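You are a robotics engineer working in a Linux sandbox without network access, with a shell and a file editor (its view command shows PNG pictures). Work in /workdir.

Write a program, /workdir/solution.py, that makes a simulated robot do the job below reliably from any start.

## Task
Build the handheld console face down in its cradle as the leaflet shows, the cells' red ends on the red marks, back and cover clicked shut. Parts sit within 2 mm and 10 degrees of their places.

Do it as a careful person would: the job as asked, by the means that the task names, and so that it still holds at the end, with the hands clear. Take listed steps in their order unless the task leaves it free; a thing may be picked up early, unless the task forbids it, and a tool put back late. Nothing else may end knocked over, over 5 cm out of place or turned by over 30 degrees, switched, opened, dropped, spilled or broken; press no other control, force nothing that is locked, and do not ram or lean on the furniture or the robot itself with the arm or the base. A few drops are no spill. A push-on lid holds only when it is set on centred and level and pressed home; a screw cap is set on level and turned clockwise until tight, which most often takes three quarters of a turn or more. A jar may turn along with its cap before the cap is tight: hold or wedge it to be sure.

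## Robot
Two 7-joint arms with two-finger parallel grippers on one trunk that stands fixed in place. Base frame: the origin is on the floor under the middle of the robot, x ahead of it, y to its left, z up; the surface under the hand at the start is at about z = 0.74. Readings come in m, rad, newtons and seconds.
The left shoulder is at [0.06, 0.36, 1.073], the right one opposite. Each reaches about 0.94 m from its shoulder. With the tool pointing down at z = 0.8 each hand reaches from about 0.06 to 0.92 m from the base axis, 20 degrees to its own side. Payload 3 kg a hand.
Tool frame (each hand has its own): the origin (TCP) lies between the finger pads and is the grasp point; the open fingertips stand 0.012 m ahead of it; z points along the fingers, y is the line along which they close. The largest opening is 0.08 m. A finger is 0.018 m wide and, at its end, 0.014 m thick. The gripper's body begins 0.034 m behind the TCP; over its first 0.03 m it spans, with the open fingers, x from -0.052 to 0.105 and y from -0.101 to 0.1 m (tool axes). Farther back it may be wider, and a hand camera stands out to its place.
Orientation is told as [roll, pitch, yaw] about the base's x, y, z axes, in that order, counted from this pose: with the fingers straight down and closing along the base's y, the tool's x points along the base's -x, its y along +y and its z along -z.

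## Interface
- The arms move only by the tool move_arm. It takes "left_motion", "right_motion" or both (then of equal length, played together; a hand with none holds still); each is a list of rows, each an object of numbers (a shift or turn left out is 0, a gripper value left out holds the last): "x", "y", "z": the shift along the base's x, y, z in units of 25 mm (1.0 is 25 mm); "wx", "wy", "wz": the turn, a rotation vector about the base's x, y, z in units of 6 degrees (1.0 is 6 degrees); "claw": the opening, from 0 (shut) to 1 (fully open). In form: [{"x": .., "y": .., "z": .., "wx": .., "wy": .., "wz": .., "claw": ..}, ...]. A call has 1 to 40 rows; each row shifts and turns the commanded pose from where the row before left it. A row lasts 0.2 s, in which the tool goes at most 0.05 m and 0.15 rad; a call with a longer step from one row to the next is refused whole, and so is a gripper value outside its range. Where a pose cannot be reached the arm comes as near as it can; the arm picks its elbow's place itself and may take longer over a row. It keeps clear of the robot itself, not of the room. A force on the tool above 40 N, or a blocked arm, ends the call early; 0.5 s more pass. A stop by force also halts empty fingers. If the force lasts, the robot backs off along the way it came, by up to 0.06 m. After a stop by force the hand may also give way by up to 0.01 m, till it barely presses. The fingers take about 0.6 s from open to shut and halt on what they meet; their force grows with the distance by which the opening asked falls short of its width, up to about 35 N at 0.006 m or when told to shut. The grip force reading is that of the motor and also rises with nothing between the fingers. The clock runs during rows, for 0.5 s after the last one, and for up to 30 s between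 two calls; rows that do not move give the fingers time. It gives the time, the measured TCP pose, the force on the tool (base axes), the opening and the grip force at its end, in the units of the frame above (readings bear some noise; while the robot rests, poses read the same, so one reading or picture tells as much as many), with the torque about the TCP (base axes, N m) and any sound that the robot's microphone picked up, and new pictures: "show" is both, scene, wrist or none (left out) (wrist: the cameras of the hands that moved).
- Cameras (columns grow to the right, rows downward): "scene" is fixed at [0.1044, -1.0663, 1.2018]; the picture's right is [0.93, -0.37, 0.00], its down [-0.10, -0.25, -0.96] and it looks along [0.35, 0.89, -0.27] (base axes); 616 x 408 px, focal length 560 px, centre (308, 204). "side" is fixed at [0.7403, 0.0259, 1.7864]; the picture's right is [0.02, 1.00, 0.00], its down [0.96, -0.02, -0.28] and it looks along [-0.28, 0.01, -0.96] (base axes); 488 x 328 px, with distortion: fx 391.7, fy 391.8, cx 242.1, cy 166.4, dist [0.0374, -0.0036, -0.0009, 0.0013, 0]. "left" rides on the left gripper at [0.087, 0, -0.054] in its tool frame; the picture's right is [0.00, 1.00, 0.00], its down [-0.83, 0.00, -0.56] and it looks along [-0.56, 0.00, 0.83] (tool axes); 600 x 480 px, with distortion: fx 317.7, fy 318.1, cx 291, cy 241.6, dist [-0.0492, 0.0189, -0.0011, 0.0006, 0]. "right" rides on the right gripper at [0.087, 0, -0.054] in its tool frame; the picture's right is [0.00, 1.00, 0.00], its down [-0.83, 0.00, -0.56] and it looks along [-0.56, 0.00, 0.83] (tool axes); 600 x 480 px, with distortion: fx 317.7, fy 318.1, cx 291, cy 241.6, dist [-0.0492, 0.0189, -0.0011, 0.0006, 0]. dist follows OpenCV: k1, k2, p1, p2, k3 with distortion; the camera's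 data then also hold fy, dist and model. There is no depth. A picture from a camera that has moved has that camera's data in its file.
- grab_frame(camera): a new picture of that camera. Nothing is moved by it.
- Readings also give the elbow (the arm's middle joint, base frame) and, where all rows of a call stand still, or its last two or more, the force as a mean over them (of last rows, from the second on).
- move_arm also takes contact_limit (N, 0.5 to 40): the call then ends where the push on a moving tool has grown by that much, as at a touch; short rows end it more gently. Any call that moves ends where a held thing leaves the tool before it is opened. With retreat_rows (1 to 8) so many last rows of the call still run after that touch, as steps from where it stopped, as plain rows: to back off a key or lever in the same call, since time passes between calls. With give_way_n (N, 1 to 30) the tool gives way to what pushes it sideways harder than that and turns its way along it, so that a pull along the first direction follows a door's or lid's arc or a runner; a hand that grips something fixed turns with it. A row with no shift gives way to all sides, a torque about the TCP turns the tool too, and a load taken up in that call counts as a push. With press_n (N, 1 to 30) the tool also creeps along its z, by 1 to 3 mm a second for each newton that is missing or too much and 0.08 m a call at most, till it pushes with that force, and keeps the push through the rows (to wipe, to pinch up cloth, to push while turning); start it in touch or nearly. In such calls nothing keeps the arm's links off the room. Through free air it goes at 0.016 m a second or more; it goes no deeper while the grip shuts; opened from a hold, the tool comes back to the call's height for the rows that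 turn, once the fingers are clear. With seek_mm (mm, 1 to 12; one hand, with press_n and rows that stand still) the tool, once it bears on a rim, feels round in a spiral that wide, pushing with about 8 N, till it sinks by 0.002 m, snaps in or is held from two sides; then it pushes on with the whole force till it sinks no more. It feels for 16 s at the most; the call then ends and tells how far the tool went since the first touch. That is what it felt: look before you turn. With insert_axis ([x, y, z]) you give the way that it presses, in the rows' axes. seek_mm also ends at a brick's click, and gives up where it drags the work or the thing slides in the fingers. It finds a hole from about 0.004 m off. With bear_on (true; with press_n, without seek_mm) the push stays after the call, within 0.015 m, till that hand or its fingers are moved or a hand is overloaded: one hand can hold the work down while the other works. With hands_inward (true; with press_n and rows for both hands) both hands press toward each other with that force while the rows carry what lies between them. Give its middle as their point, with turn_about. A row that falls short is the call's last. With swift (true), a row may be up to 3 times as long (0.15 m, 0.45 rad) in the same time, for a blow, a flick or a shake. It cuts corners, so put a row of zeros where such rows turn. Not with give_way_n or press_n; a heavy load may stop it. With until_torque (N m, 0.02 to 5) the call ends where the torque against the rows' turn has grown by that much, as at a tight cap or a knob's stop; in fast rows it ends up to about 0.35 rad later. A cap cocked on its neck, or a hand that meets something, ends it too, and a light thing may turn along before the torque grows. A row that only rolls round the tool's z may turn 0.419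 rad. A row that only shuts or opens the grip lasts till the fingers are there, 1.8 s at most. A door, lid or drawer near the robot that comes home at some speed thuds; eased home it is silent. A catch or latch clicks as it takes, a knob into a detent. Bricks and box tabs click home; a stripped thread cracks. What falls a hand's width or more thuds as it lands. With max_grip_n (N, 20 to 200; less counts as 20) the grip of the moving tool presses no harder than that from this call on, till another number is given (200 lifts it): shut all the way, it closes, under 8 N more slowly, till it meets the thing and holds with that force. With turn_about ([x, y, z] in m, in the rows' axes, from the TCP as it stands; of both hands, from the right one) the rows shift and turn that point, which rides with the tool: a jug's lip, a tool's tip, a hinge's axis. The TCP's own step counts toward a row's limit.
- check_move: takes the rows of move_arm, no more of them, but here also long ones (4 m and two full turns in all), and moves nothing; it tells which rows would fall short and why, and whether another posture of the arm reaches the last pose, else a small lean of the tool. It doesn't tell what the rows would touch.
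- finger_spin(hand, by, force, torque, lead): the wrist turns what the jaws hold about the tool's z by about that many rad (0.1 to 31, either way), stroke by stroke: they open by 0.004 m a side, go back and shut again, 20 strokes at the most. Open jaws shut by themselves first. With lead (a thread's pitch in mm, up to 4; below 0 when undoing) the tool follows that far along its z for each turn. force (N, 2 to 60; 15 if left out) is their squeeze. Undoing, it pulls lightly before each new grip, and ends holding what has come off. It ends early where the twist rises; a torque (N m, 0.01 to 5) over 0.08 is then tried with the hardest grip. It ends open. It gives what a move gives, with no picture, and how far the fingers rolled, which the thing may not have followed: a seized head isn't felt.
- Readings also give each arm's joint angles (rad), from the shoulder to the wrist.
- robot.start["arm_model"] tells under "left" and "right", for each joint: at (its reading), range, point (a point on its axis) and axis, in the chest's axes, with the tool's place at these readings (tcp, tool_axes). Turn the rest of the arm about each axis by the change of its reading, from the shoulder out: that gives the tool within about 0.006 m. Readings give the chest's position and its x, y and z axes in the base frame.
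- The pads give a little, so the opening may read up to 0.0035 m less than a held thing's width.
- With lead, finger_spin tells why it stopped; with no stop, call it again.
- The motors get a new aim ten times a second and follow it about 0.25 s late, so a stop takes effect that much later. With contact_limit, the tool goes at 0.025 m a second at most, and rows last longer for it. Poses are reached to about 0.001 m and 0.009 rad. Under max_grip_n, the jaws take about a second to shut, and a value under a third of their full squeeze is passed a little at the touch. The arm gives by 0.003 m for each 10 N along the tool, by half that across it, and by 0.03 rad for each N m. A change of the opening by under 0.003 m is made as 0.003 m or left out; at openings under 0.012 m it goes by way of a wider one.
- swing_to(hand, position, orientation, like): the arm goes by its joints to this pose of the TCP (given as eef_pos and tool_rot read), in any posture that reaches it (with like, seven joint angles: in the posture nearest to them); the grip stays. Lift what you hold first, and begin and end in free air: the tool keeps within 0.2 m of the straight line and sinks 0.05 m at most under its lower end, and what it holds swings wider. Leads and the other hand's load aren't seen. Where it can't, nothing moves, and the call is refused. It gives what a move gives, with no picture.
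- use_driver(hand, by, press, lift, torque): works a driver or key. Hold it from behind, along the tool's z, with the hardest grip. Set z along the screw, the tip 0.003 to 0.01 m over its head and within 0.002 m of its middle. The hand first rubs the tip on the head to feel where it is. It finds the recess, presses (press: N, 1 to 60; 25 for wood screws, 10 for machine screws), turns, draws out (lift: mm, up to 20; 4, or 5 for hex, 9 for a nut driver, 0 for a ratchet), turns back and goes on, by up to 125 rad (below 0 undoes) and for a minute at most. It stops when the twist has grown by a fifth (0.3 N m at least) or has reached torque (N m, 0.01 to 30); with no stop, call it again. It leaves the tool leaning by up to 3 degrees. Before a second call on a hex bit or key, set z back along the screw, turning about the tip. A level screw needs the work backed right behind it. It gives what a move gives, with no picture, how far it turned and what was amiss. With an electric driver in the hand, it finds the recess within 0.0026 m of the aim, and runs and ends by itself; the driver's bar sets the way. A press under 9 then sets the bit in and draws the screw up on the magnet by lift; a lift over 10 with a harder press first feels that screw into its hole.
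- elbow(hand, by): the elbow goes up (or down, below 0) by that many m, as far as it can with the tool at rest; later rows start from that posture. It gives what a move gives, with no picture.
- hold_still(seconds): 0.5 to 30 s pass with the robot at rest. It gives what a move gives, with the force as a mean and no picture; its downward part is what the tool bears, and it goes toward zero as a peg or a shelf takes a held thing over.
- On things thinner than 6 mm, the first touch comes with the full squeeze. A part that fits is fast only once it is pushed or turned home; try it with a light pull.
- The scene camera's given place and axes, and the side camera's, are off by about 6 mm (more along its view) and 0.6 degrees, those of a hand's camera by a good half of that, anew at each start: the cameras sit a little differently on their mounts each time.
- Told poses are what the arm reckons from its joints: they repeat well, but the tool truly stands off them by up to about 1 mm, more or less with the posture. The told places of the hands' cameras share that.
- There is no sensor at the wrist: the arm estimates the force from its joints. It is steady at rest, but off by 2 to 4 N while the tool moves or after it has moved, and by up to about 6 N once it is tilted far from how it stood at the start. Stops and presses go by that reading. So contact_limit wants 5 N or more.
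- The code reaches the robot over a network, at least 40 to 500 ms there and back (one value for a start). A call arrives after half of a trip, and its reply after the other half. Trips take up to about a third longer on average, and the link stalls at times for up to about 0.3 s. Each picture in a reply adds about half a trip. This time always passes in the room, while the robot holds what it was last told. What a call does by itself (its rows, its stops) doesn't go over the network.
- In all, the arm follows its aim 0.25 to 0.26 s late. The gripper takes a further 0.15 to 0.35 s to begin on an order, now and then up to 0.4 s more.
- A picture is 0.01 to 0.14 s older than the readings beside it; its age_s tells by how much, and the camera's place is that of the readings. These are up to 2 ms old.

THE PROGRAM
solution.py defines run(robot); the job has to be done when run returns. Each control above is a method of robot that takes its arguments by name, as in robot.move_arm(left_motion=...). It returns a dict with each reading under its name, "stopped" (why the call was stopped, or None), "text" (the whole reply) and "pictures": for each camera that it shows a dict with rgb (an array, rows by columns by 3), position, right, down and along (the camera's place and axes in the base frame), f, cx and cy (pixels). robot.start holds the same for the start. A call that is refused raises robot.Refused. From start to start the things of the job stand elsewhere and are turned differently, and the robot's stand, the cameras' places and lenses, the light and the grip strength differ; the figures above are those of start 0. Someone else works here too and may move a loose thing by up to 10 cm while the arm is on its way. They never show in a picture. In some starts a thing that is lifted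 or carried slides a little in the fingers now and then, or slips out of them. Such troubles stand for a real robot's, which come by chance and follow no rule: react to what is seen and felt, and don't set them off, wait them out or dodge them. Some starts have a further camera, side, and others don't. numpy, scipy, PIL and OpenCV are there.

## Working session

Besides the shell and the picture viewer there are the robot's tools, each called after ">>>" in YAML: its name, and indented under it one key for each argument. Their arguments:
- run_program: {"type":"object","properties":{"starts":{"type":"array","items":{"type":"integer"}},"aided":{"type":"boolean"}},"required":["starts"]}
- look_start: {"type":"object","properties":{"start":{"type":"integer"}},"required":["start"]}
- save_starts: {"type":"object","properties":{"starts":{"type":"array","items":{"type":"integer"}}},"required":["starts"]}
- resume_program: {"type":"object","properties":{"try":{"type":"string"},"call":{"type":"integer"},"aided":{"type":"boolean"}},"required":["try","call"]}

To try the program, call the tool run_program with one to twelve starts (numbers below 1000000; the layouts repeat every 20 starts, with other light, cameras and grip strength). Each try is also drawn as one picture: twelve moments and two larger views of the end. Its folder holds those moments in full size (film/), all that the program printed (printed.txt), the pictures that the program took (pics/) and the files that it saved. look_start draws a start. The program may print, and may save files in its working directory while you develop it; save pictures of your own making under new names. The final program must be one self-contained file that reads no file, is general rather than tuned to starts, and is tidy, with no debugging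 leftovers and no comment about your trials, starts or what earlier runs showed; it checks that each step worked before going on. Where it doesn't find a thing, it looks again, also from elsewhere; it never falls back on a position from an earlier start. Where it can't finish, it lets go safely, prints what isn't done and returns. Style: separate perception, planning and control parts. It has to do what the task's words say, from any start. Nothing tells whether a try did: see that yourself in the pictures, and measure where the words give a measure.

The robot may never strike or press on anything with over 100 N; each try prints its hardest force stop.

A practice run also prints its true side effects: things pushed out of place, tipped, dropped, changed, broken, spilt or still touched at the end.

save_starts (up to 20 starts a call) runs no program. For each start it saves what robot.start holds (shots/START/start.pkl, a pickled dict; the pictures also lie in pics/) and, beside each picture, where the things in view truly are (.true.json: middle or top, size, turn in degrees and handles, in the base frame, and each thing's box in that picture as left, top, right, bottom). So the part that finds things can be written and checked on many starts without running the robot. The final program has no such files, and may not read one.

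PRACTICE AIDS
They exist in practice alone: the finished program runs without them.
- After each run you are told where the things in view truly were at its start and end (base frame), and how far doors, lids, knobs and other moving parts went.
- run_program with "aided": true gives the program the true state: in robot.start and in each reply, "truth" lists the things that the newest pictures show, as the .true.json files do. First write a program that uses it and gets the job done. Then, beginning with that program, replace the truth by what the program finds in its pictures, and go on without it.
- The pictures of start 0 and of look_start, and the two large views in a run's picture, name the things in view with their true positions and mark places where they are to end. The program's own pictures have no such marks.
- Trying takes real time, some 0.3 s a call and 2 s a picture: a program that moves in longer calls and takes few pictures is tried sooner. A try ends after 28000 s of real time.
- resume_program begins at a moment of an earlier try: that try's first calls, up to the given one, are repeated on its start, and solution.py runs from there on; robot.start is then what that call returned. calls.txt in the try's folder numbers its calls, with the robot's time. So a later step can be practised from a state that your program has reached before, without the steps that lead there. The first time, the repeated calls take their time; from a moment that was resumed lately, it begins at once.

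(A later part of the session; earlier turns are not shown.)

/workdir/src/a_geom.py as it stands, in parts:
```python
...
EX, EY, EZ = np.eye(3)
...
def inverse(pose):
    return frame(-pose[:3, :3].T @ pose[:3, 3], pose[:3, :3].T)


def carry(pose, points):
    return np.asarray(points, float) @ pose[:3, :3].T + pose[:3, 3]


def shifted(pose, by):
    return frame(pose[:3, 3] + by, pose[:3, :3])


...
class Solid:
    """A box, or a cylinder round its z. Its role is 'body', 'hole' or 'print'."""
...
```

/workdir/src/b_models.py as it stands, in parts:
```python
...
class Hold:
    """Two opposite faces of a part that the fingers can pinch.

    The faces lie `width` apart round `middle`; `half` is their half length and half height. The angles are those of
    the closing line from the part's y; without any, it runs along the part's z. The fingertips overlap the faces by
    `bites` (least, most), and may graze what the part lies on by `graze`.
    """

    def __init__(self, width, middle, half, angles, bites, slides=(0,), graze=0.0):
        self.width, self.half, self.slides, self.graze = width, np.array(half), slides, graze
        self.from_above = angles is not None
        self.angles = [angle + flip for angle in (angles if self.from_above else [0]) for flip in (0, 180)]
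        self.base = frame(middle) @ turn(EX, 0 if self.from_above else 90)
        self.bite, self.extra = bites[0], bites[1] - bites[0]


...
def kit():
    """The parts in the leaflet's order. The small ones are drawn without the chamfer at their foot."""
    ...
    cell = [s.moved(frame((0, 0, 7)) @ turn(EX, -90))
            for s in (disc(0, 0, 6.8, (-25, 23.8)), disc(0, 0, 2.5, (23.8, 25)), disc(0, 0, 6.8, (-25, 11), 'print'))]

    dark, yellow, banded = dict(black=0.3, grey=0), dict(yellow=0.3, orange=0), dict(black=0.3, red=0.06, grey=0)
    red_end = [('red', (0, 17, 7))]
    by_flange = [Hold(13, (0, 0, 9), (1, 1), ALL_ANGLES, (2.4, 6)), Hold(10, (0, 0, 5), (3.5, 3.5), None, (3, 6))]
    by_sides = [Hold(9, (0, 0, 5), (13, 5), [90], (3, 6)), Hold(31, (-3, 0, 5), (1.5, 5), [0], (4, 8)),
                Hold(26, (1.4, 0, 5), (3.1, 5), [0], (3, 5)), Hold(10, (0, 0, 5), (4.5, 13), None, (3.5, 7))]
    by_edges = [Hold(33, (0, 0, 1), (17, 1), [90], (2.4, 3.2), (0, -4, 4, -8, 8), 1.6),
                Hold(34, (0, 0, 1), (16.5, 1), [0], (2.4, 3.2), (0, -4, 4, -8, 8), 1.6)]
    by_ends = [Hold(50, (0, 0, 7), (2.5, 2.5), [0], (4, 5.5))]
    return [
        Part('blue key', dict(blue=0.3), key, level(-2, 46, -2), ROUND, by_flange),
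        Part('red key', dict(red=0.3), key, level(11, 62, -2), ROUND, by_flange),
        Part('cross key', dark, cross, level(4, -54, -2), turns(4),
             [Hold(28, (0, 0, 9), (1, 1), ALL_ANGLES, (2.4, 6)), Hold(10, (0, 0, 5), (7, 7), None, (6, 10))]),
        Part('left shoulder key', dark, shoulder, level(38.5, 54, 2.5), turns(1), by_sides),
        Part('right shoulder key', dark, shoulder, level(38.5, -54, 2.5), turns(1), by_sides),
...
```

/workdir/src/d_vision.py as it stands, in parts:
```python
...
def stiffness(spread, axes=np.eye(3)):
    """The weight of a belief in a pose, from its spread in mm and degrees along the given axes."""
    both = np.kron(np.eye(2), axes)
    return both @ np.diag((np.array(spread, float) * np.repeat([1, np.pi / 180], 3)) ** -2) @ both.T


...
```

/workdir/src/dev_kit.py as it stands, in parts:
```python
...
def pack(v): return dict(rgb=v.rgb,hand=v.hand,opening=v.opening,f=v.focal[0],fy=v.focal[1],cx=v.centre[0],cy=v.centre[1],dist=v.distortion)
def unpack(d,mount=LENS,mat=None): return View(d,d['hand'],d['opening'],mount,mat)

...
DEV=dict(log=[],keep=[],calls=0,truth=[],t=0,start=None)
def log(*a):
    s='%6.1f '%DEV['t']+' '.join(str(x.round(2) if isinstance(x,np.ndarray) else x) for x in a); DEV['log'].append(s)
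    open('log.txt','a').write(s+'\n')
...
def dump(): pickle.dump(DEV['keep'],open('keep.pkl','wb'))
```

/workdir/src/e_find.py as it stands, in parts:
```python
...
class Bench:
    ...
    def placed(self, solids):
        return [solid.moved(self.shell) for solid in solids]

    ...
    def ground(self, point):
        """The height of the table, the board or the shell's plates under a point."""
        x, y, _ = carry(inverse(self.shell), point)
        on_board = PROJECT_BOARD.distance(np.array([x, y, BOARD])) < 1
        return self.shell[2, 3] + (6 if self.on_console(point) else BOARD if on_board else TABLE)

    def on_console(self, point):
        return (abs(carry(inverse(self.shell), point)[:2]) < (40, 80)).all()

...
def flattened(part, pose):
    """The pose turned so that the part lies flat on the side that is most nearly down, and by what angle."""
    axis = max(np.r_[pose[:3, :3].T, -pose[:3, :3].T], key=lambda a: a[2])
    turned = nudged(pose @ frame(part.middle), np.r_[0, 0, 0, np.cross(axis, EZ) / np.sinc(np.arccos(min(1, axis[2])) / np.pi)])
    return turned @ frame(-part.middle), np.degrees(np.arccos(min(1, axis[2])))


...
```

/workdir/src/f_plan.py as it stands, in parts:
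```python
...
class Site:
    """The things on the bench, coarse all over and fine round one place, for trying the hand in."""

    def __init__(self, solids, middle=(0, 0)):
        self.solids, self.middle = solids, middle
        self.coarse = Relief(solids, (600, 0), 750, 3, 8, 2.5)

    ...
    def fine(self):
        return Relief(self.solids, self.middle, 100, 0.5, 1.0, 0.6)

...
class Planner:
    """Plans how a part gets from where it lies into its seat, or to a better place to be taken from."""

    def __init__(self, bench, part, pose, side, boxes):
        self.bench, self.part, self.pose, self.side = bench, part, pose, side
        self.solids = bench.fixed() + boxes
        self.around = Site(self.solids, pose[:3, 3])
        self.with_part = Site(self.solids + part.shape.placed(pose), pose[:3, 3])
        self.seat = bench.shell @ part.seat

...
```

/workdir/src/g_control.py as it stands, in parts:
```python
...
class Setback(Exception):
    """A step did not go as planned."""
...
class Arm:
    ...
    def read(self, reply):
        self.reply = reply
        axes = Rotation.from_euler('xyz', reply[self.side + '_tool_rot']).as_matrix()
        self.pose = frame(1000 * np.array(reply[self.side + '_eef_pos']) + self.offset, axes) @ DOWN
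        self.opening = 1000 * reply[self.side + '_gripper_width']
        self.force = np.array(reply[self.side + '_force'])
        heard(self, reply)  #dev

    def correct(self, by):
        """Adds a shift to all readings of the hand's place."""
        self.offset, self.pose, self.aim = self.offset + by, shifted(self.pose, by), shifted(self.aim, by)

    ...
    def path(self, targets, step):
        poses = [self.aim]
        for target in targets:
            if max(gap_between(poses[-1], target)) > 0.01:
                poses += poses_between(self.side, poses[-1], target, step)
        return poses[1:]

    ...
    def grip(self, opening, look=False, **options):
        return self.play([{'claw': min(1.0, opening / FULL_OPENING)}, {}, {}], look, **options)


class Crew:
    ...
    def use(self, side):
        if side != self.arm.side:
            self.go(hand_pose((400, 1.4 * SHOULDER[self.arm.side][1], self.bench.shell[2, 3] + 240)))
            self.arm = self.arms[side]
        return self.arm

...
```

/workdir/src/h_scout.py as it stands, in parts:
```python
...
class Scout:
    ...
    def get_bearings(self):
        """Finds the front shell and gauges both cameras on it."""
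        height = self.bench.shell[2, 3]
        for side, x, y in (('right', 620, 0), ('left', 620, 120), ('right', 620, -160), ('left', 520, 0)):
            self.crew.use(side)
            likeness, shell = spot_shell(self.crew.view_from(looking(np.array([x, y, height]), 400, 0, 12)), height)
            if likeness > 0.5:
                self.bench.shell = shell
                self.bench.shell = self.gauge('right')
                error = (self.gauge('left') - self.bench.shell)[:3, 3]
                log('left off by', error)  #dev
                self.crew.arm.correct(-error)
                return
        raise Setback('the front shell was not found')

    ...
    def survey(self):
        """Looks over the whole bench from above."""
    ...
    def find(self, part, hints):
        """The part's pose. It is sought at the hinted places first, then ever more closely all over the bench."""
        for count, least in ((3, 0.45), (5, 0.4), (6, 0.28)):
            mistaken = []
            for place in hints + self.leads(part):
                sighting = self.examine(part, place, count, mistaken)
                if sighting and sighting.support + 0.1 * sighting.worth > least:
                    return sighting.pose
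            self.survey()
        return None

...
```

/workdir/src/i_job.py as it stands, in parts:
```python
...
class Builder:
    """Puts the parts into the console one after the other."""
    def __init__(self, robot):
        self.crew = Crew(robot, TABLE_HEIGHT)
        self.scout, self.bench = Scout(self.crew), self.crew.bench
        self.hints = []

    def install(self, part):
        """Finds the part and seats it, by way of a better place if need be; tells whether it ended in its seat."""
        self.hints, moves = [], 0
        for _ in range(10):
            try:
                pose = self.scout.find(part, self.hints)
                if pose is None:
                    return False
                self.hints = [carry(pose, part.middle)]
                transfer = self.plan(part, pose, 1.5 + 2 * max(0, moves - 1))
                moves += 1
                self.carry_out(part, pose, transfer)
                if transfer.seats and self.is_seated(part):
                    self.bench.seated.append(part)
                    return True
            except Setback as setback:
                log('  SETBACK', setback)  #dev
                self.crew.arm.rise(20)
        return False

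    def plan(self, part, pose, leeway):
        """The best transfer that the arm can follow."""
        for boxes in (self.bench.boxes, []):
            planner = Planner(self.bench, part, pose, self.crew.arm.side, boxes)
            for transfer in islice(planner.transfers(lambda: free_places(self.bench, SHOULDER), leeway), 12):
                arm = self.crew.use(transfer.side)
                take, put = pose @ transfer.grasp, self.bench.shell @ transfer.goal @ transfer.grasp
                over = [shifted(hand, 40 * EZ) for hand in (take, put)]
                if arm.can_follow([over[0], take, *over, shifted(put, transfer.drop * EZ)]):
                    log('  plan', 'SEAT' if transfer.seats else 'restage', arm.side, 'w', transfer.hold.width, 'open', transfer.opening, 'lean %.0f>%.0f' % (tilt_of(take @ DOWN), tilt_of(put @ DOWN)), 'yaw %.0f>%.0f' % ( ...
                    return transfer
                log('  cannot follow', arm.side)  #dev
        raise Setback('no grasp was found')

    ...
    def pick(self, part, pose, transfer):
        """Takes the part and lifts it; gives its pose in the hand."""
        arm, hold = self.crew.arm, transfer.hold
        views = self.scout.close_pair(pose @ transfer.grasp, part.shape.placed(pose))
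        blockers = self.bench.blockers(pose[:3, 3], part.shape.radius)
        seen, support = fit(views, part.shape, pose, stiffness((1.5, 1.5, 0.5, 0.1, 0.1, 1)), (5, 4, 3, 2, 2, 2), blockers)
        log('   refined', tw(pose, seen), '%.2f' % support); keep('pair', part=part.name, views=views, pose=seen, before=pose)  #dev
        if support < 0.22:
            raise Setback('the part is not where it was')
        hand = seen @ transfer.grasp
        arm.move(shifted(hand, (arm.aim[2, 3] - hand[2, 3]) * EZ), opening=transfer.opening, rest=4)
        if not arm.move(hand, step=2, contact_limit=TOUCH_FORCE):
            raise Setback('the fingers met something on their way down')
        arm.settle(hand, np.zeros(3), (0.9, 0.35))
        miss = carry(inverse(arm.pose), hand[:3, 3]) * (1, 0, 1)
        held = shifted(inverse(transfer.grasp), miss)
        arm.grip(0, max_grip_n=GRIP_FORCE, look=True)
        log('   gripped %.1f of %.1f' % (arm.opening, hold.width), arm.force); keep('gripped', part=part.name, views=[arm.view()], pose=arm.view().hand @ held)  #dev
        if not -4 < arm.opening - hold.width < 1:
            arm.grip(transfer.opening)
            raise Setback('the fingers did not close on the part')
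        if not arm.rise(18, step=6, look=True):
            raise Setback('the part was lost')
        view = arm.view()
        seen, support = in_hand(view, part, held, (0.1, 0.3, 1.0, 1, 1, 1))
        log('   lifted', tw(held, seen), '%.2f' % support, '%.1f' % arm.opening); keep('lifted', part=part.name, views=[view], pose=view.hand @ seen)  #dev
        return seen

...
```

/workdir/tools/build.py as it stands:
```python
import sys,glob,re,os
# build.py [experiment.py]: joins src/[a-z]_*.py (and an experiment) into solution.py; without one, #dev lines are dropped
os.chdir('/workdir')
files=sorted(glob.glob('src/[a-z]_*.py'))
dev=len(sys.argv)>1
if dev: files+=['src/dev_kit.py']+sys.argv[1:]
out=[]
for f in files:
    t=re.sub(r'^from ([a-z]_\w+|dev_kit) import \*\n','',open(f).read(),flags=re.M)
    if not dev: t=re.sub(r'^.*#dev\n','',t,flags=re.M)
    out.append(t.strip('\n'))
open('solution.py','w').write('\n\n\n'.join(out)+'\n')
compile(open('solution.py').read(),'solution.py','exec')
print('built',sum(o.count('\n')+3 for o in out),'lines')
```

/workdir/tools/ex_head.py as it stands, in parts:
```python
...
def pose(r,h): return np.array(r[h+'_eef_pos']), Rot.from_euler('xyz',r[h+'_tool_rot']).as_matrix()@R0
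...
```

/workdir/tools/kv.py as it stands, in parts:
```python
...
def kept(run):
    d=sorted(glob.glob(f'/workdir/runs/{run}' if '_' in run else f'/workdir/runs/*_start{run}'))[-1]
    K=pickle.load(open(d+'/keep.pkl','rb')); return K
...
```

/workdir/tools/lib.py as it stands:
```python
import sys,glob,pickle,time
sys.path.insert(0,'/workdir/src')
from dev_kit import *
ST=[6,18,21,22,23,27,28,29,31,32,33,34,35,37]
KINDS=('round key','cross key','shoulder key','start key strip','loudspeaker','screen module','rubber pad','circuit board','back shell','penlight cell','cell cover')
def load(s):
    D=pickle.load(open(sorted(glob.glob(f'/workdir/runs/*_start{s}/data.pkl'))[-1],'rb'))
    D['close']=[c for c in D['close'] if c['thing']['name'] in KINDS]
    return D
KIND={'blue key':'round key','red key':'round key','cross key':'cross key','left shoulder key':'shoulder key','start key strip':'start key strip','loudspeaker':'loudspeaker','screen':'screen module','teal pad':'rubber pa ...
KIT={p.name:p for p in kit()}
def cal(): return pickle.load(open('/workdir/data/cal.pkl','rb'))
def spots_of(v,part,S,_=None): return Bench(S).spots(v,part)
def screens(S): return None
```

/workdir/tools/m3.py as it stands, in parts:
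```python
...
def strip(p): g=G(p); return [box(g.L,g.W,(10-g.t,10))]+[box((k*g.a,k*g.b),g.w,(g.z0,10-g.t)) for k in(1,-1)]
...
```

View /workdir/view/kv.png

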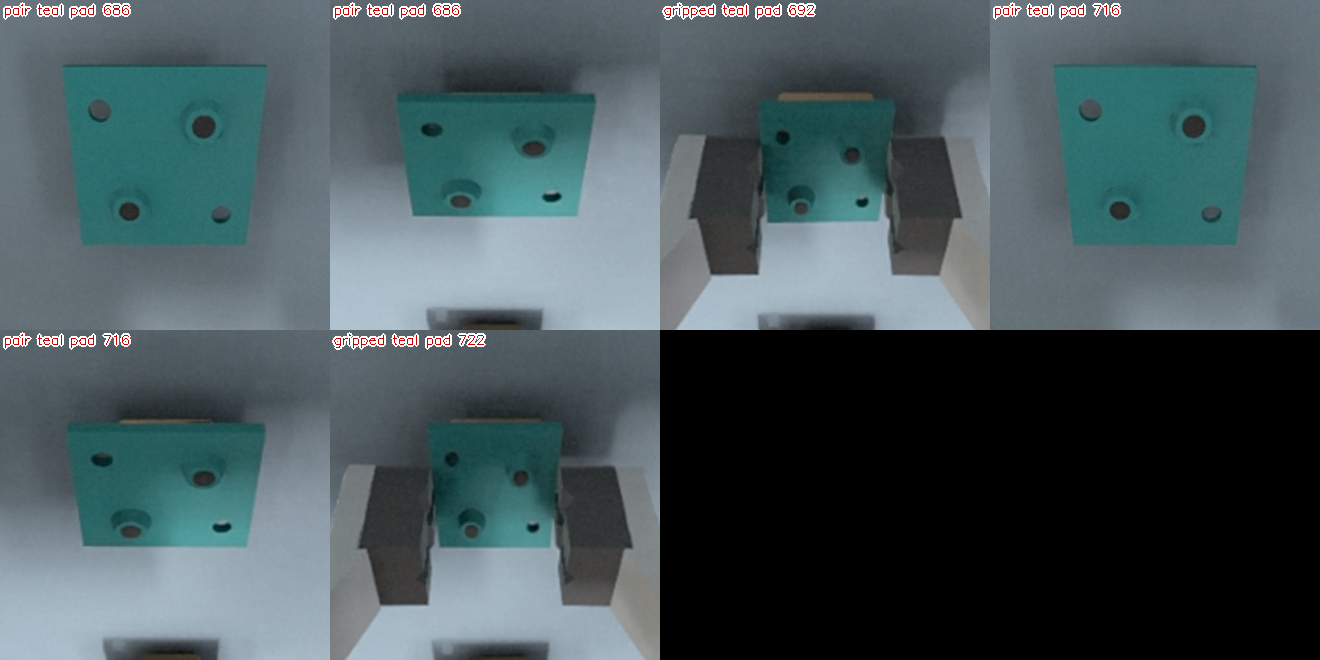

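```bash
cd /workdir && cat > tools/ed.py <<'E'
def sub(f,a,b):
    f='/workdir/'+f; t=open(f).read(); assert t.count(a)==1,(f,a,t.count(a)); open(f,'w').write(t.replace(a,b))
E
python3 - <<'E'
import sys; sys.path.insert(0,'/workdir/tools')
from ed import sub
sub('src/b_models.py','''`bites` (least, most), and may graze what the part lies on by `graze`.
    """

    def __init__(self, width, middle, half, angles, bites, slides=(0,), graze=0.0):
        self.width, self.half, self.slides, self.graze = width, np.array(half), slides, graze
''','''`bites` (least, most). A soft sheet is only squeezed a little, and the fingertips may graze what it lies on.
    """

    def __init__(self, width, middle, half, angles, bites, slides=(0,), soft=False):
        self.width, self.half, self.slides = width, np.array(half), slides
        self.closing, self.graze = (width - 2.5, 1.6) if soft else (0.0, 0.0)
''')
sub('src/b_models.py','''(0, -4, 4, -8, 8), 1.6),
''','''(0, -4, 4, -8, 8), soft=True),
''')
sub('src/b_models.py','(0, -4, 4, -8, 8), 1.6)]','(0, -4, 4, -8, 8), soft=True)]')
sub('src/i_job.py','arm.grip(0, max_grip_n','arm.grip(hold.closing, max_grip_n')
sub('src/i_job.py',"arm.opening, hold.width), arm.force)","arm.opening, hold.width), arm.reply[arm.side + '_gripper_force'])")
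sub('src/e_find.py','''    def on_console(self, point):''','''    def rested(self, part, pose):
        """The pose set down on the table or the board, if it is very nearly there."""
        points = carry(pose, part.skin)
        lowest = points[points[:, 2].argmin()]
        gap = lowest[2] - self.ground(carry(pose, part.middle))
        flat = flattened(part, pose)[1] < 1
        return shifted(pose, -gap * EZ) if flat and abs(gap) < 3.5 and not self.on_console(lowest) else pose

    def on_console(self, point):''')
sub('src/h_scout.py','return sighting.pose\n','return self.bench.rested(part, sighting.pose)\n')
sub('src/i_job.py','stiffness((1.5, 1.5, 0.5, 0.1, 0.1, 1))','stiffness((1.5, 1.5, 0.03, 0.03, 0.03, 1))')
sub('src/f_plan.py','''    def __init__(self, solids, middle=(0, 0)):
        self.solids, self.middle = solids, middle''','''    def __init__(self, solids, middle=(0, 0), margin=1.0):
        self.solids, self.middle, self.margin = solids, middle, margin''')
sub('src/f_plan.py','100, 0.5, 1.0, 0.6)','100, 0.5, self.margin, 0.6)')
sub('src/f_plan.py','def __init__(self, bench, part, pose, side, boxes):','def __init__(self, bench, part, pose, side, boxes, margin):')
sub('src/f_plan.py','self.around = Site(self.solids, pose[:3, 3])','self.around = Site(self.solids, pose[:3, 3], margin)')
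sub('src/f_plan.py','Site(self.solids + part.shape.placed(pose), pose[:3, 3])','Site(part.shape.placed(pose), pose[:3, 3])')
sub('src/i_job.py','''        for boxes in (self.bench.boxes, []):
            planner = Planner(self.bench, part, pose, self.crew.arm.side, boxes)''','''        for boxes, margin in ((self.bench.boxes, 2.5 + self.bumps), (self.bench.boxes, 1.0), ([], 1.0)):
            planner = Planner(self.bench, part, pose, self.crew.arm.side, boxes, margin)''')
sub('src/i_job.py',"'noboxes' * (boxes is not self.bench.boxes))","'noboxes' * (boxes is not self.bench.boxes), 'tight' * (margin < 2))")
sub('src/i_job.py','self.hints = []\n','self.hints, self.bumps = [], 0\n')
sub('src/i_job.py','self.hints, moves = [], 0','self.hints, self.bumps, moves = [], 0, 0')
sub('src/i_job.py','''            raise Setback('the fingers met''','''            self.bumps += 1
            raise Setback('the fingers met''')
E
cat > exp/j1.py <<'E'
def save_state(b,k):
    pickle.dump(dict(k=k,t=DEV['t'],arms={s:(a.mount,a.offset,a.mat_colour) for s,a in b.crew.arms.items()},side=b.crew.arm.side,shell=b.bench.shell,boxes=[(x.pose,x.half) for x in b.bench.boxes],
        emptied=b.scout.emptied,overview=[dict(pack(v),rgb=cv2.imencode('.png',v.rgb)[1],mount=inverse(v.hand)@v.pose,mat=v.mat_colour) for v in b.scout.overview]),open('state%d.pkl'%k,'wb'))
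def load_state(b,f,parts):
    D=pickle.load(open(f,'rb'))
    for s,(m,o,c) in D['arms'].items(): a=b.crew.arms[s]; a.mount,a.mat_colour=m,c; a.correct(o)
    b.crew.arm=b.crew.arms[D['side']]; b.bench.shell=D['shell']; b.bench.boxes=[Solid(p,h) for p,h in D['boxes']]; b.bench.seated=parts[:D['k']]; b.scout.emptied=D['emptied']
    b.scout.overview=[unpack(dict(v,rgb=cv2.imdecode(v['rgb'],1)),v['mount'],v['mat']) for v in D['overview']]
def run(robot):
    import traceback
    b=Builder(robot); DEV['bench']=b.bench; parts=kit()
    try:
        if RESUME: load_state(b,RESUME,parts)
        else: b.scout.get_bearings(); b.scout.survey()
        for k in range(len(b.bench.seated),UPTO):
            log(parts[k].name.upper()); save_state(b,k)
            if not b.install(parts[k]): log('GAVE UP'); break
        b.crew.use('left' if b.crew.arm.side=='right' else 'right')
    except Exception: log(traceback.format_exc())
    dump(); print(len(b.bench.seated),'parts, t',DEV['t'],'setbacks',sum('SETBACK' in l for l in DEV['log']))
E
cat > tools/mk.sh <<'E'
#!/bin/bash
# mk.sh [run_dir k [upto [exp]]]: dev build, whole or resumed at part k
cd /workdir
if [ -n "$1" ]; then
 d=$(ls -d runs/$1* | tail -1); echo "RESUME='/workdir/$d/state$2.pkl'; UPTO=${3:-15}" > exp/cfg.py
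 python3 - <<P
import pickle
t=pickle.load(open('$d/state$2.pkl','rb'))['t']
print('$d',[l.strip() for l in open('$d/calls.txt') if abs(float(l.split()[1])-t)<0.15])
P
else echo "RESUME=None; UPTO=15" > exp/cfg.py; fi
python3 tools/build.py exp/cfg.py exp/j1.py $4
E
chmod +x tools/mk.sh; tools/mk.sh
cat > tools/lg.py <<'E'
# lg.py RUNGLOB [from part]: short form of the logs
import sys,glob,re
for d in sorted(glob.glob('/workdir/runs/'+sys.argv[1]+'*')):
    print('==',d.split('/')[-1]); cur=''; on=len(sys.argv)<3
    for l in open(d+'/log.txt'):
        t,s=l[:7].strip(),l[7:].strip()
        if s.isupper() and not s.startswith(('SETB','CHECK')):
            if cur and on: print(cur)
            on=on or s.startswith(sys.argv[2].upper()); cur=t+' '+s[:9]+':'; continue
        n=[float(x) for x in re.findall(r'-?\d+\.?\d*',s)]
        if s.startswith('seen'):
            if n[3]>4 or n[5]<0.42: cur+=' seen(%.0f,%.0f,%.0f t%.0f s%.2f w%.1f)'%(*n[:4],n[5],n[6])
        elif s.startswith('plan'): w=s.split(); cur+=' '+w[1][:4]+w[2][0].upper()+' '+w[8]+' d'+w[12]+(' NOBOX' if 'nobox' in s else ' tight' if 'tight' in s else '')
        elif s.startswith('CHECK'): cur+=' CHECK(%.1f,%.1f,%.1f|%.0f,%.0f,%.0f|%.2f)'%tuple(n[:7])
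        elif s.startswith('hover'):
            if max(map(abs,n[:3]))>0.45 or max(map(abs,n[3:6]))>2.5 or n[6]<0.25: cur+=' HOVER'+str(n[:7])
        elif s.startswith('lifted'):
            if max(map(abs,n[:2]))>0.45 or abs(n[2])>1.2 or max(map(abs,n[3:6]))>2.5 or n[6]<0.25: cur+=' LIFT'+str(n[:7])
        elif s.startswith('refined'):
            if max(map(abs,n[:3]))>1.5 or n[6]<0.35: cur+=' REF'+str(n[:7])
        elif s.startswith('shell'):
            if max(map(abs,n[:3]))>1.5 or n[6]<0.25: cur+=' SHELL'+str(n[:7])
        elif s.startswith('settle'):
            if n[0]>12: cur+=' settle%d(%.1f,%.1f,%.1f)'%tuple(n[:4])
        elif s.startswith(('gripped','down','touch ','then','left off','right shell','left shell')): pass
        elif s.startswith('>>'): cur+=' >>'+re.sub(r'; the commanded.*?(\||$)','',s[2:]).replace('the force on the tool changed by as much as was asked','contact')[:110]
        else: cur+=' ['+s[:150]+']'
    print(cur)
E
python3 tools/lg.py 013_start0 | cut -c1-400
```

```text
built 1744 lines
== 013_start0
126.5 BLUE KEY: SEATR 5>5 d2.0 >> stopped in row 9 (right hand): the held thing left the tool [SETBACK the part was lost] SEATR 5>5 d2.0 LIFT[-0.0, -0.11, -0.24, -0.32, 0.04, 0.03, 0.07] HOVER[0.08, 0.4, 0.06, -0.78, -0.26, 0.07, 0.09] CHECK(0.3,0.3,-0.4|1,-0,0|0.76)
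214.0 RED KEY: SEATL 0>0 d8.5 CHECK(-0.3,0.1,-0.1|-0,-0,-0|0.66)
270.3 CROSS KEY: SEATL 0>0 d8.5 LIFT[0.0, 0.15, 0.07, -0.55, -0.05, 0.31, 0.14] HOVER[-0.09, 0.08, -0.12, -1.21, -1.5, -0.06, 0.08] CHECK(0.2,-0.5,-0.3|1,0,-1|0.62)
327.8 LEFT SHOU: SEATL 5>5 d0.0 CHECK(-0.1,0.2,-0.0|-0,-1,1|0.44)
386.0 RIGHT SHO: seen(-23,-384,-18 t0 s0.39 w1.7) SEATR 0>0 d0.0 >> stopped in row 6 (right hand): contact [SETBACK the fingers met something on their way down] SEATR 0>0 d0.0 >> stopped in row 5 (right hand): contact [SETBACK the fingers met something on their way down] SEATR 0>0 d0.0 >> stopped in row 5 (right hand): contact [SETBACK the fingers met something on their way down] restR 0>0 d0.0 SE
571.8 START KEY: SEATR 0>0 d9.0 CHECK(0.0,0.1,0.2|-0,1,-0|0.69)
618.8 LOUDSPEAK: SEATR 0>0 d6.0 CHECK(-0.4,-0.2,1.1|-1,-2,-0|0.65)
675.3 SCREEN: SEATR 0>0 d3.4 CHECK(-0.1,-0.2,1.0|0,-0,-0|0.70)
726.9 TEAL PAD: SEATR 0>0 d5.3 [SETBACK the fingers did not close on the part] SEATR 0>0 d5.3 [SETBACK the fingers did not close on the part] SEATR 0>0 d5.3 [SETBACK the fingers did not close on the part] SEATR 0>0 d5.3 [SETBACK the fingers did not close on the part] SEATR 0>0 d5.3 [SETBACK the fingers did not close on the part] SEATR 0>0 d5.3 [SETBACK the fingers did not close on the part] SEATR 
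1033.2 GAVE UP:
```

>>> run_program:
  starts: [5,9]
  aided: true

```text
start 5: the program ran to its end; ended at 1118 s after 480 calls; force stops 0; side effects: none; picture: runs/014_start5/film.png
truly, at the start (base frame, m): cross key middle [0.404, -0.097, 0.759], turned -27.0 degrees; round key middle [0.424, -0.168, 0.759], turned -1.0 degrees; round key middle [0.501, -0.003, 0.759], turned 59.0 degrees; start key strip middle [0.467, -0.389, 0.745], turned 116.0 degrees; shoulder key middle [0.508, 0.115, 0.759], turned -2.0 degrees; shoulder key middle [0.467, -0.097, 0.759], turned 93.0 degrees; rubber pad middle [0.572, -0.189, 0.764], turned -90.0 degrees; rubber pad middle [0.572, -0.289, 0.764], turned -90.0 degrees; screen module middle [0.657, -0.199, 0.764], turned -90.0 degrees; loudspeaker middle [0.69, -0.111, 0.758], turned -167.0 degrees; circuit board middle [0.542, 0.221, 0.767], turned -90.0 degrees; back shell middle [0.647, 0.221, 0.765], turned -90.0 degrees; penlight cell middle [0.446, 0.166, 0.766], turned -90.0 degrees; penlight cell middle [0.446, 0.076, 0.766], turned -90.0 degrees; cell cover middle [0.42, 0.348, 0.761], turned -29.0 degrees; front shell middle [0.587, -0.009, 0.77], turned -90.0 degrees
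truly, at the end (base frame, m): cross key middle [0.59, -0.063, 0.763], turned -2.0 degrees; round key middle [0.585, 0.037, 0.763], turned 56.0 degrees; start key strip middle [0.56, -0.009, 0.763], turned 90.0 degrees; shoulder key middle [0.625, 0.045, 0.768], turned -90.0 degrees; shoulder key middle [0.625, -0.064, 0.768], turned -90.0 degrees; rubber pad middle [0.59, -0.063, 0.77], turned -90.0 degrees; rubber pad middle [0.592, 0.045, 0.77], turned -89.0 degrees; screen module middle [0.595, -0.009, 0.766], turned -91.0 degrees; loudspeaker middle [0.563, 0.046, 0.767], turned -142.0 degrees; circuit board middle [0.586, -0.009, 0.778], turned -90.0 degrees; back shell middle [0.587, -0.009, 0.786], turned -90.0 degrees; penlight cell middle [0.578, -0.009, 0.795], turned 89.0 degrees; penlight cell middle [0.596, -0.009, 0.795], turned -90.0 degrees; cell cover middle [0.587, -0.009, 0.795], turned -90.0 degrees; patch lead middle [0.455, -0.506, 0.743]; patch lead middle [0.455, 0.483, 0.743]
15 parts, t 1118.4 setbacks 0

start 9: the program ran to its end; ended at 717 s after 279 calls; force stops 0; side effects: none; picture: runs/014_start9/film.png
truly, at the start (base frame, m): cross key middle [0.407, 0.037, 0.759], turned 176.0 degrees; round key middle [0.451, -0.032, 0.759], turned -23.0 degrees; round key middle [0.405, 0.202, 0.759], turned -35.0 degrees; start key strip middle [0.517, -0.158, 0.759], turned -104.0 degrees; shoulder key middle [0.395, -0.245, 0.754], turned 168.0 degrees; shoulder key middle [0.465, 0.047, 0.759], turned -137.0 degrees; rubber pad middle [0.572, -0.089, 0.764], turned -90.0 degrees; rubber pad middle [0.572, -0.189, 0.764], turned -90.0 degrees; screen module middle [0.657, -0.099, 0.764], turned -90.0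 degrees; loudspeaker middle [0.69, -0.236, 0.758], turned 96.0 degrees; circuit board middle [0.542, 0.321, 0.767], turned -90.0 degrees; back shell middle [0.647, 0.321, 0.765], turned -90.0 degrees; penlight cell middle [0.446, 0.266, 0.766], turned -90.0 degrees; penlight cell middle [0.446, 0.176, 0.766], turned -90.0 degrees; cell cover middle [0.45, 0.348, 0.763], turned 136.0 degrees; phono plug middle [0.548, -0.385, 0.746], turned -90.0 degrees
truly, at the end (base frame, m): cross key middle [0.592, 0.037, 0.763], turned -179.0 degrees; round key middle [0.598, 0.154, 0.763], turned -32.0 degrees; round key middle [0.585, 0.137, 0.763], turned -52.0 degrees; start key strip middle [0.545, -0.211, 0.758], turned -94.0 degrees; shoulder key middle [0.468, 0.061, 0.759], turned 15.0 degrees; shoulder key middle [0.625, 0.146, 0.768], turned -89.0 degrees; rubber pad middle [0.572, -0.089, 0.764], turned -90.0 degrees; rubber pad middle [0.572, -0.189, 0.764], turned -90.0 degrees; screen module middle [0.657, -0.099, 0.764], turned -90.0 degrees; loudspeaker middle [0.69, -0.236, 0.758], turned 96.0 degrees; circuit board middle [0.542, 0.321, 0.767], turned -90.0 degrees; back shell middle [0.647, 0.321, 0.765], turned -90.0 degrees; penlight cell middle [0.446, 0.266, 0.766], turned -90.0 degrees; penlight cell middle [0.446, 0.176, 0.766], turned -90.0 degrees; cell cover middle [0.45, 0.348, 0.763], turned 136.0 degrees; patch lead middle [0.455, -0.475, 0.743]
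4 parts, t 717.2 setbacks 2
```

```bash
cd /workdir; python3 tools/lg.py 014 | cut -c1-700; sed -n '/TEAL/,$p' runs/014_start5/log.txt | grep "grip\|down\|press\|touched\|>>\|CHECK\|hover" | cut -c1-150
```

```text
== 014_start5
130.5 BLUE KEY: SEATR 0>0 d3.2 CHECK(-0.2,-0.3,-0.2|0,1,0|0.67)
178.6 RED KEY: SEATR 0>0 d8.5 CHECK(-0.3,-0.0,-0.3|2,-0,-0|0.64)
236.1 CROSS KEY: SEATR 0>0 d8.5 CHECK(-0.2,0.1,0.2|0,0,-0|0.63)
280.6 LEFT SHOU: restR 0>0 d0.0 SEATR 15>15 d1.3 REF[0.11, 0.22, 0.0, 0.0, 0.0, 0.19, 0.27] CHECK(0.0,0.1,0.3|0,-1,-1|0.51)
370.1 RIGHT SHO: restL 0>0 d0.0 SEATL 0>0 d0.0 CHECK(0.5,-0.5,0.2|-0,0,1|0.54)
461.2 START KEY: SEATR 0>0 d9.0 CHECK(0.1,0.1,0.1|-0,0,0|0.74)
528.5 LOUDSPEAK: SEATR 0>0 d6.0 CHECK(-0.3,0.6,0.8|0,-1,0|0.58)
593.0 SCREEN: SEATR 0>0 d3.4 CHECK(-0.4,-0.1,1.0|-0,-0,-0|0.64)
639.2 TEAL PAD: SEATR 0>0 d5.3 CHECK(0.3,-0.2,1.3|-1,0,0|0.38)
698.4 PURPLE PA: SEATR 0>0 d6.3 SHELL[0.01, -0.11, 0.12, -0.07, 0.14, -0.24, 0.22] CHECK(0.1,-0.3,-0.0|1,-0,0|0.56)
747.0 CIRCUIT B: SEATR 0>0 d0.0 CHECK(-0.3,0.0,0.0|-0,-0,0|0.56)
800.6 BACK SHEL: SEATL 0>0 d0.0 [touched [ 0.36 -0.33 -1.29  0.    0.11  0.07] [-1.1  0.3  5. ]] [pressed 10 [ 0.36 -0.43 -1.29 -0.11  0.    0.07] [-0.4  0.   8.5]] [pressed 20 [ 0.56 -0.53 -1.69 -0.23 -0.11  0.13] [-5.3  2.9 21.3]] >> heard: snap [pressed 30 [ 0.46 -0.53 -2.69 -0.29 -0.11  0.13] [-8.2  4.9 30. ]] [SHORT left [586.17  -9.41 810.9 ] [ -0.5    0.7  -14.     0.06  -0.     0.  ] 80] CHECK(-0.2,0.1,0.8|-0,0,0|0.50)
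879.2 NEAR CELL: SEATL 0>0 d5.1 settle13(0.3,0.2,0.7) CHECK(0.3,0.1,6.2|1,-4,-0|0.51)
952.4 FAR CELL: SEATL 0>0 d5.1 CHECK(-0.0,0.3,6.0|1,1,1|0.50)
1006.9 COVER: seen(-167,355,-8 t19 s0.62 w4.0) restL 19>0 d0.0 [SHORT left [427.37  54.09 848.5 ] [-0.17 79.12 -2.28 -1.03 10.11  7.41] -109] HOVER[-0.62, -0.15, 0.18, 0.16, 0.37, 0.32, 0.62] SEATL 0>0 d0.0 >> stopped in row 10 (left hand): contact >> stopped in row 10 (left hand): contact [touched [ 0.85  0.46  3.95  0.    0.   -0.  ] [-0.5  1.3  1.1]] [pressed 10 [ 0.75  0.06  3.45 -0.23 -0.06  0.  ] [-0.8  1.5  9.7]] [pressed 20 [ 1.15 -0.04  0.95 -0.23 -0.06  0.  ] [-5.9  2.8 21. ]] >> heard: snap [pressed 30 [ 0.95  0.36  0.15 -0.23 -0.17  0.  ] [-9.3  4.9 29.9]] >> heard: snap [SHORT left [586.37  -8.61 821.2 ] [ -1.    0.  -14.7   0.    0.    0. ] -10] CHECK(0.2,0.2,0.7|-0,-2,0|0.46)
== 014_start9
 [SHORT left [ 446.1 -118.7  767.2] [ 0.06 -0.04  4.29  0.    0.   -0.01] 48]
135.9 BLUE KEY: SEATR 0>0 d3.2 CHECK(-1.8,0.2,-0.2|1,1,0|0.80)
183.6 RED KEY: SEATR 0>0 d8.5 SHELL[0.05, -0.03, 0.08, -0.02, -0.08, 0.11, 0.21] CHECK(0.1,0.7,-0.3|1,-0,-0|0.69)
231.4 CROSS KEY: SEATR 0>0 d8.5 CHECK(-0.0,-0.1,-0.3|-0,0,0|0.71)
278.4 LEFT SHOU: SEATL 10>10 d0.6 CHECK(0.3,0.1,0.5|-0,-1,1|0.43)
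334.1 RIGHT SHO: seen(-188,-336,-10 t54 s0.41 w0.7) restL 37>18 d0.0 >> stopped in row 3 (left hand): the held thing left the tool [SETBACK the part was lost] seen(-195,-363,-9 t180 s0.43 w1.7) restL 18>47 d0.0 >> stopped in row 25 (left hand): the held thing left the tool [SETBACK the part was lost] seen(-133,-137,4 t180 s0.52 w3.0) restL 24>47 d0.0 LIFT[0.0, 0.02, -0.21, 0.65, -0.07, -0.47, 0.13] HOVER[-0.21, -0.31, -0.21, 0.46, 1.74, 0.43, 0.12] seen(-118,-28,-2 t90 s0.41 w1.8) restR 30>42 d0.7 [place not clear] seen(-121,-27,4 t180 s0.51 w2.9) restR 48>30 d0.9 [place not clear] seen(-122,-26,-1 t90 s0.48 w2.3) restR 30>42 d0.7 [place not clear] seen(-123,-28,5 t180 s0.53 w3.2) restR 48>3
712.5 GAVE UP:
 666.4    gripped 30.0 of 33.0 2.3
 672.5    hover [ 0.11  0.06 -0.05 -0.07 -0.08 -0.19] 0.34 30.0 entry 5.3
 686.2    down [-0.11 -0.28  5.5   0.11  0.42 -0.05] [-0.3 -1.3  0.2]
 698.4   CHECK [ 0.26 -0.18  1.28] [-0.7  0.2  0.5] 0.38 TRUE [2.2 0.2 0. ] tilt 0
 726.5    gripped 30.2 of 33.0 2.5
 731.0    hover [ 0.12 -0.14 -0.04  1.14 -0.19  0.34] 0.26 30.2 entry 6.3
 734.9    down [ 0.08 -0.01  6.23 -0.16 -0.31  0.12] [ 1.  -2.8  0.6]
 747.0   CHECK [ 0.13 -0.26 -0.03] [ 0.6 -0.   0.5] 0.56 TRUE [-0.3  0.2 -0. ] tilt 0
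 773.6    gripped 55.4 of 55.6 17.5
 778.8    hover [ 0.27  0.03 -0.28 -0.23  0.12 -0.14] 0.61 55.4 entry 7.3
 789.5    down [-0.19 -0.03  0.39  0.11  0.02 -0.16] [ 0.7 -1.3 -0.5]
 800.6   CHECK [-0.32  0.01  0.01] [-0.2 -0.2  0.5] 0.56 TRUE [0.7 0.2 0.4] tilt 0
 841.1    gripped 58.3 of 58.0 18.6
 846.4    hover [-0.07  0.02  0.04  0.02 -0.1   0.02] 0.47 58.3 entry 9.5
 854.8    down [ 0.29  0.25  1.38 -0.01 -0.2   0.27] [-0.4 -1.9  3.4]
 863.0    touched [ 0.36 -0.33 -1.29  0.    0.11  0.07] [-1.1  0.3  5. ]
 865.2    pressed 10 [ 0.36 -0.43 -1.29 -0.11  0.    0.07] [-0.4  0.   8.5]
 867.5    pressed 20 [ 0.56 -0.53 -1.69 -0.23 -0.11  0.13] [-5.3  2.9 21.3]
 869.7      >> heard: snap
 869.7    pressed 30 [ 0.46 -0.53 -2.69 -0.29 -0.11  0.13] [-8.2  4.9 30. ]
 879.2   CHECK [-0.19  0.05  0.83] [-0.1  0.3  0.3] 0.50 TRUE [0.7 0.2 1.7] tilt 0
 912.2    gripped 49.4 of 50.0 18.9
 923.8    hover [ 0.04 -0.01 -0.17  0.06 -0.09  0.18] 0.56 49.4 entry 5.1
 939.9    down [0.26 0.23 5.78 0.06 0.01 0.04] [-1.9  2.5  7.4]
 952.4   CHECK [0.35 0.1  6.19] [ 0.6 -4.4 -0.5] 0.51 TRUE [0.7 0.2 5.9] tilt 8
 984.9    gripped 49.4 of 50.0 19.1
 990.0    hover [ 0.07 -0.02 -0.12 -0.2  -0.13  0.41] 0.51 49.4 entry 5.1
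 995.0    down [ 0.16  0.16  5.44 -0.34 -0.21  0.25] [-2.7 -0.2  3.3]
1006.9   CHECK [-0.03  0.34  5.96] [1.  1.2 1.2] 0.50 TRUE [1.7 0.2 6.9] tilt 8
1035.8    gripped 43.2 of 44.0 17.7
1042.7    hover [-0.62 -0.15  0.18  0.16  0.37  0.32] 0.62 43.2 entry 0.5
1044.5    down [ 0.2   0.47  0.36 -0.1   0.3  -0.19] [-1.6  0.   0.4]
1073.8    gripped 43.2 of 44.0 17.5
1078.3    hover [-0.22 -0.02  0.17 -0.02 -0.21  0.02] 0.59 43.2 entry 14.5
1088.5      >> stopped in row 10 (left hand): the force on the tool changed by as much as was asked; the commanded pose now lies on the row's line, as
1088.5    down [ 0.24 -0.31  4.02 -0.12 -0.04  0.06] [-1.2  0.9  1.5]
1095.8      >> stopped in row 10 (left hand): the force on the tool changed by as much as was asked; the commanded pose now lies on the row's line, as
1095.8    touched [ 0.85  0.46  3.95  0.    0.   -0.  ] [-0.5  1.3  1.1]
1098.0    pressed 10 [ 0.75  0.06  3.45 -0.23 -0.06  0.  ] [-0.8  1.5  9.7]
1100.2    pressed 20 [ 1.15 -0.04  0.95 -0.23 -0.06  0.  ] [-5.9  2.8 21. ]
1102.5      >> heard: snap
1102.5    pressed 30 [ 0.95  0.36  0.15 -0.23 -0.17  0.  ] [-9.3  4.9 29.9]
1103.9      >> heard: snap
1112.0   CHECK [0.16 0.22 0.71] [-0.3 -1.6  0.2] 0.46 TRUE [0.7 0.2 0.7] tilt 0
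```

View /workdir/runs/014_start5/film.png

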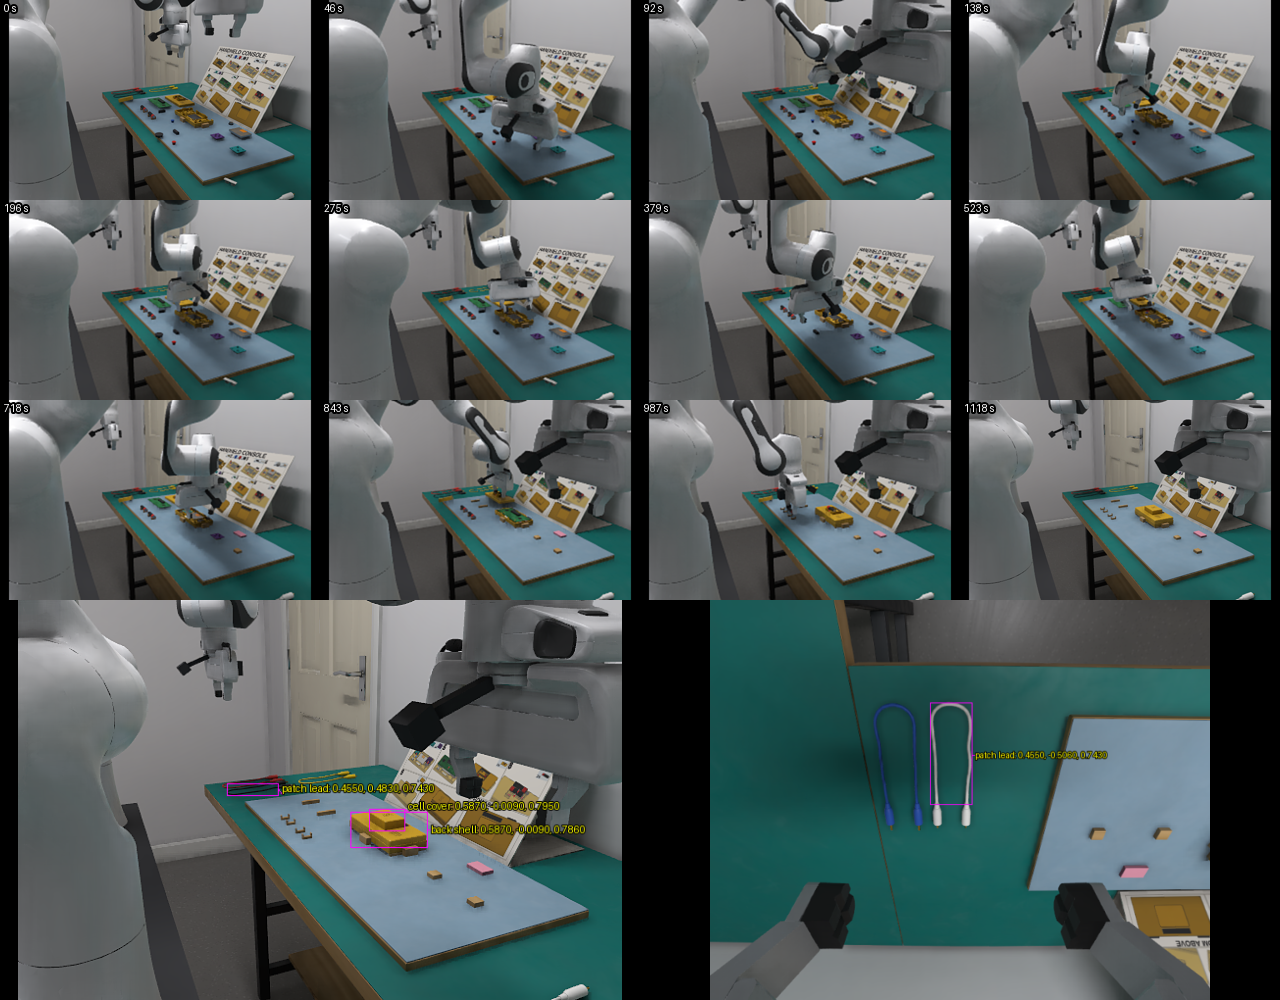

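```bash
cd /workdir && export OMP_NUM_THREADS=1; python3 tools/kv.py 014_start5 down,check,shell cell,cover 900:1200 45 plain
```

```text
16
```

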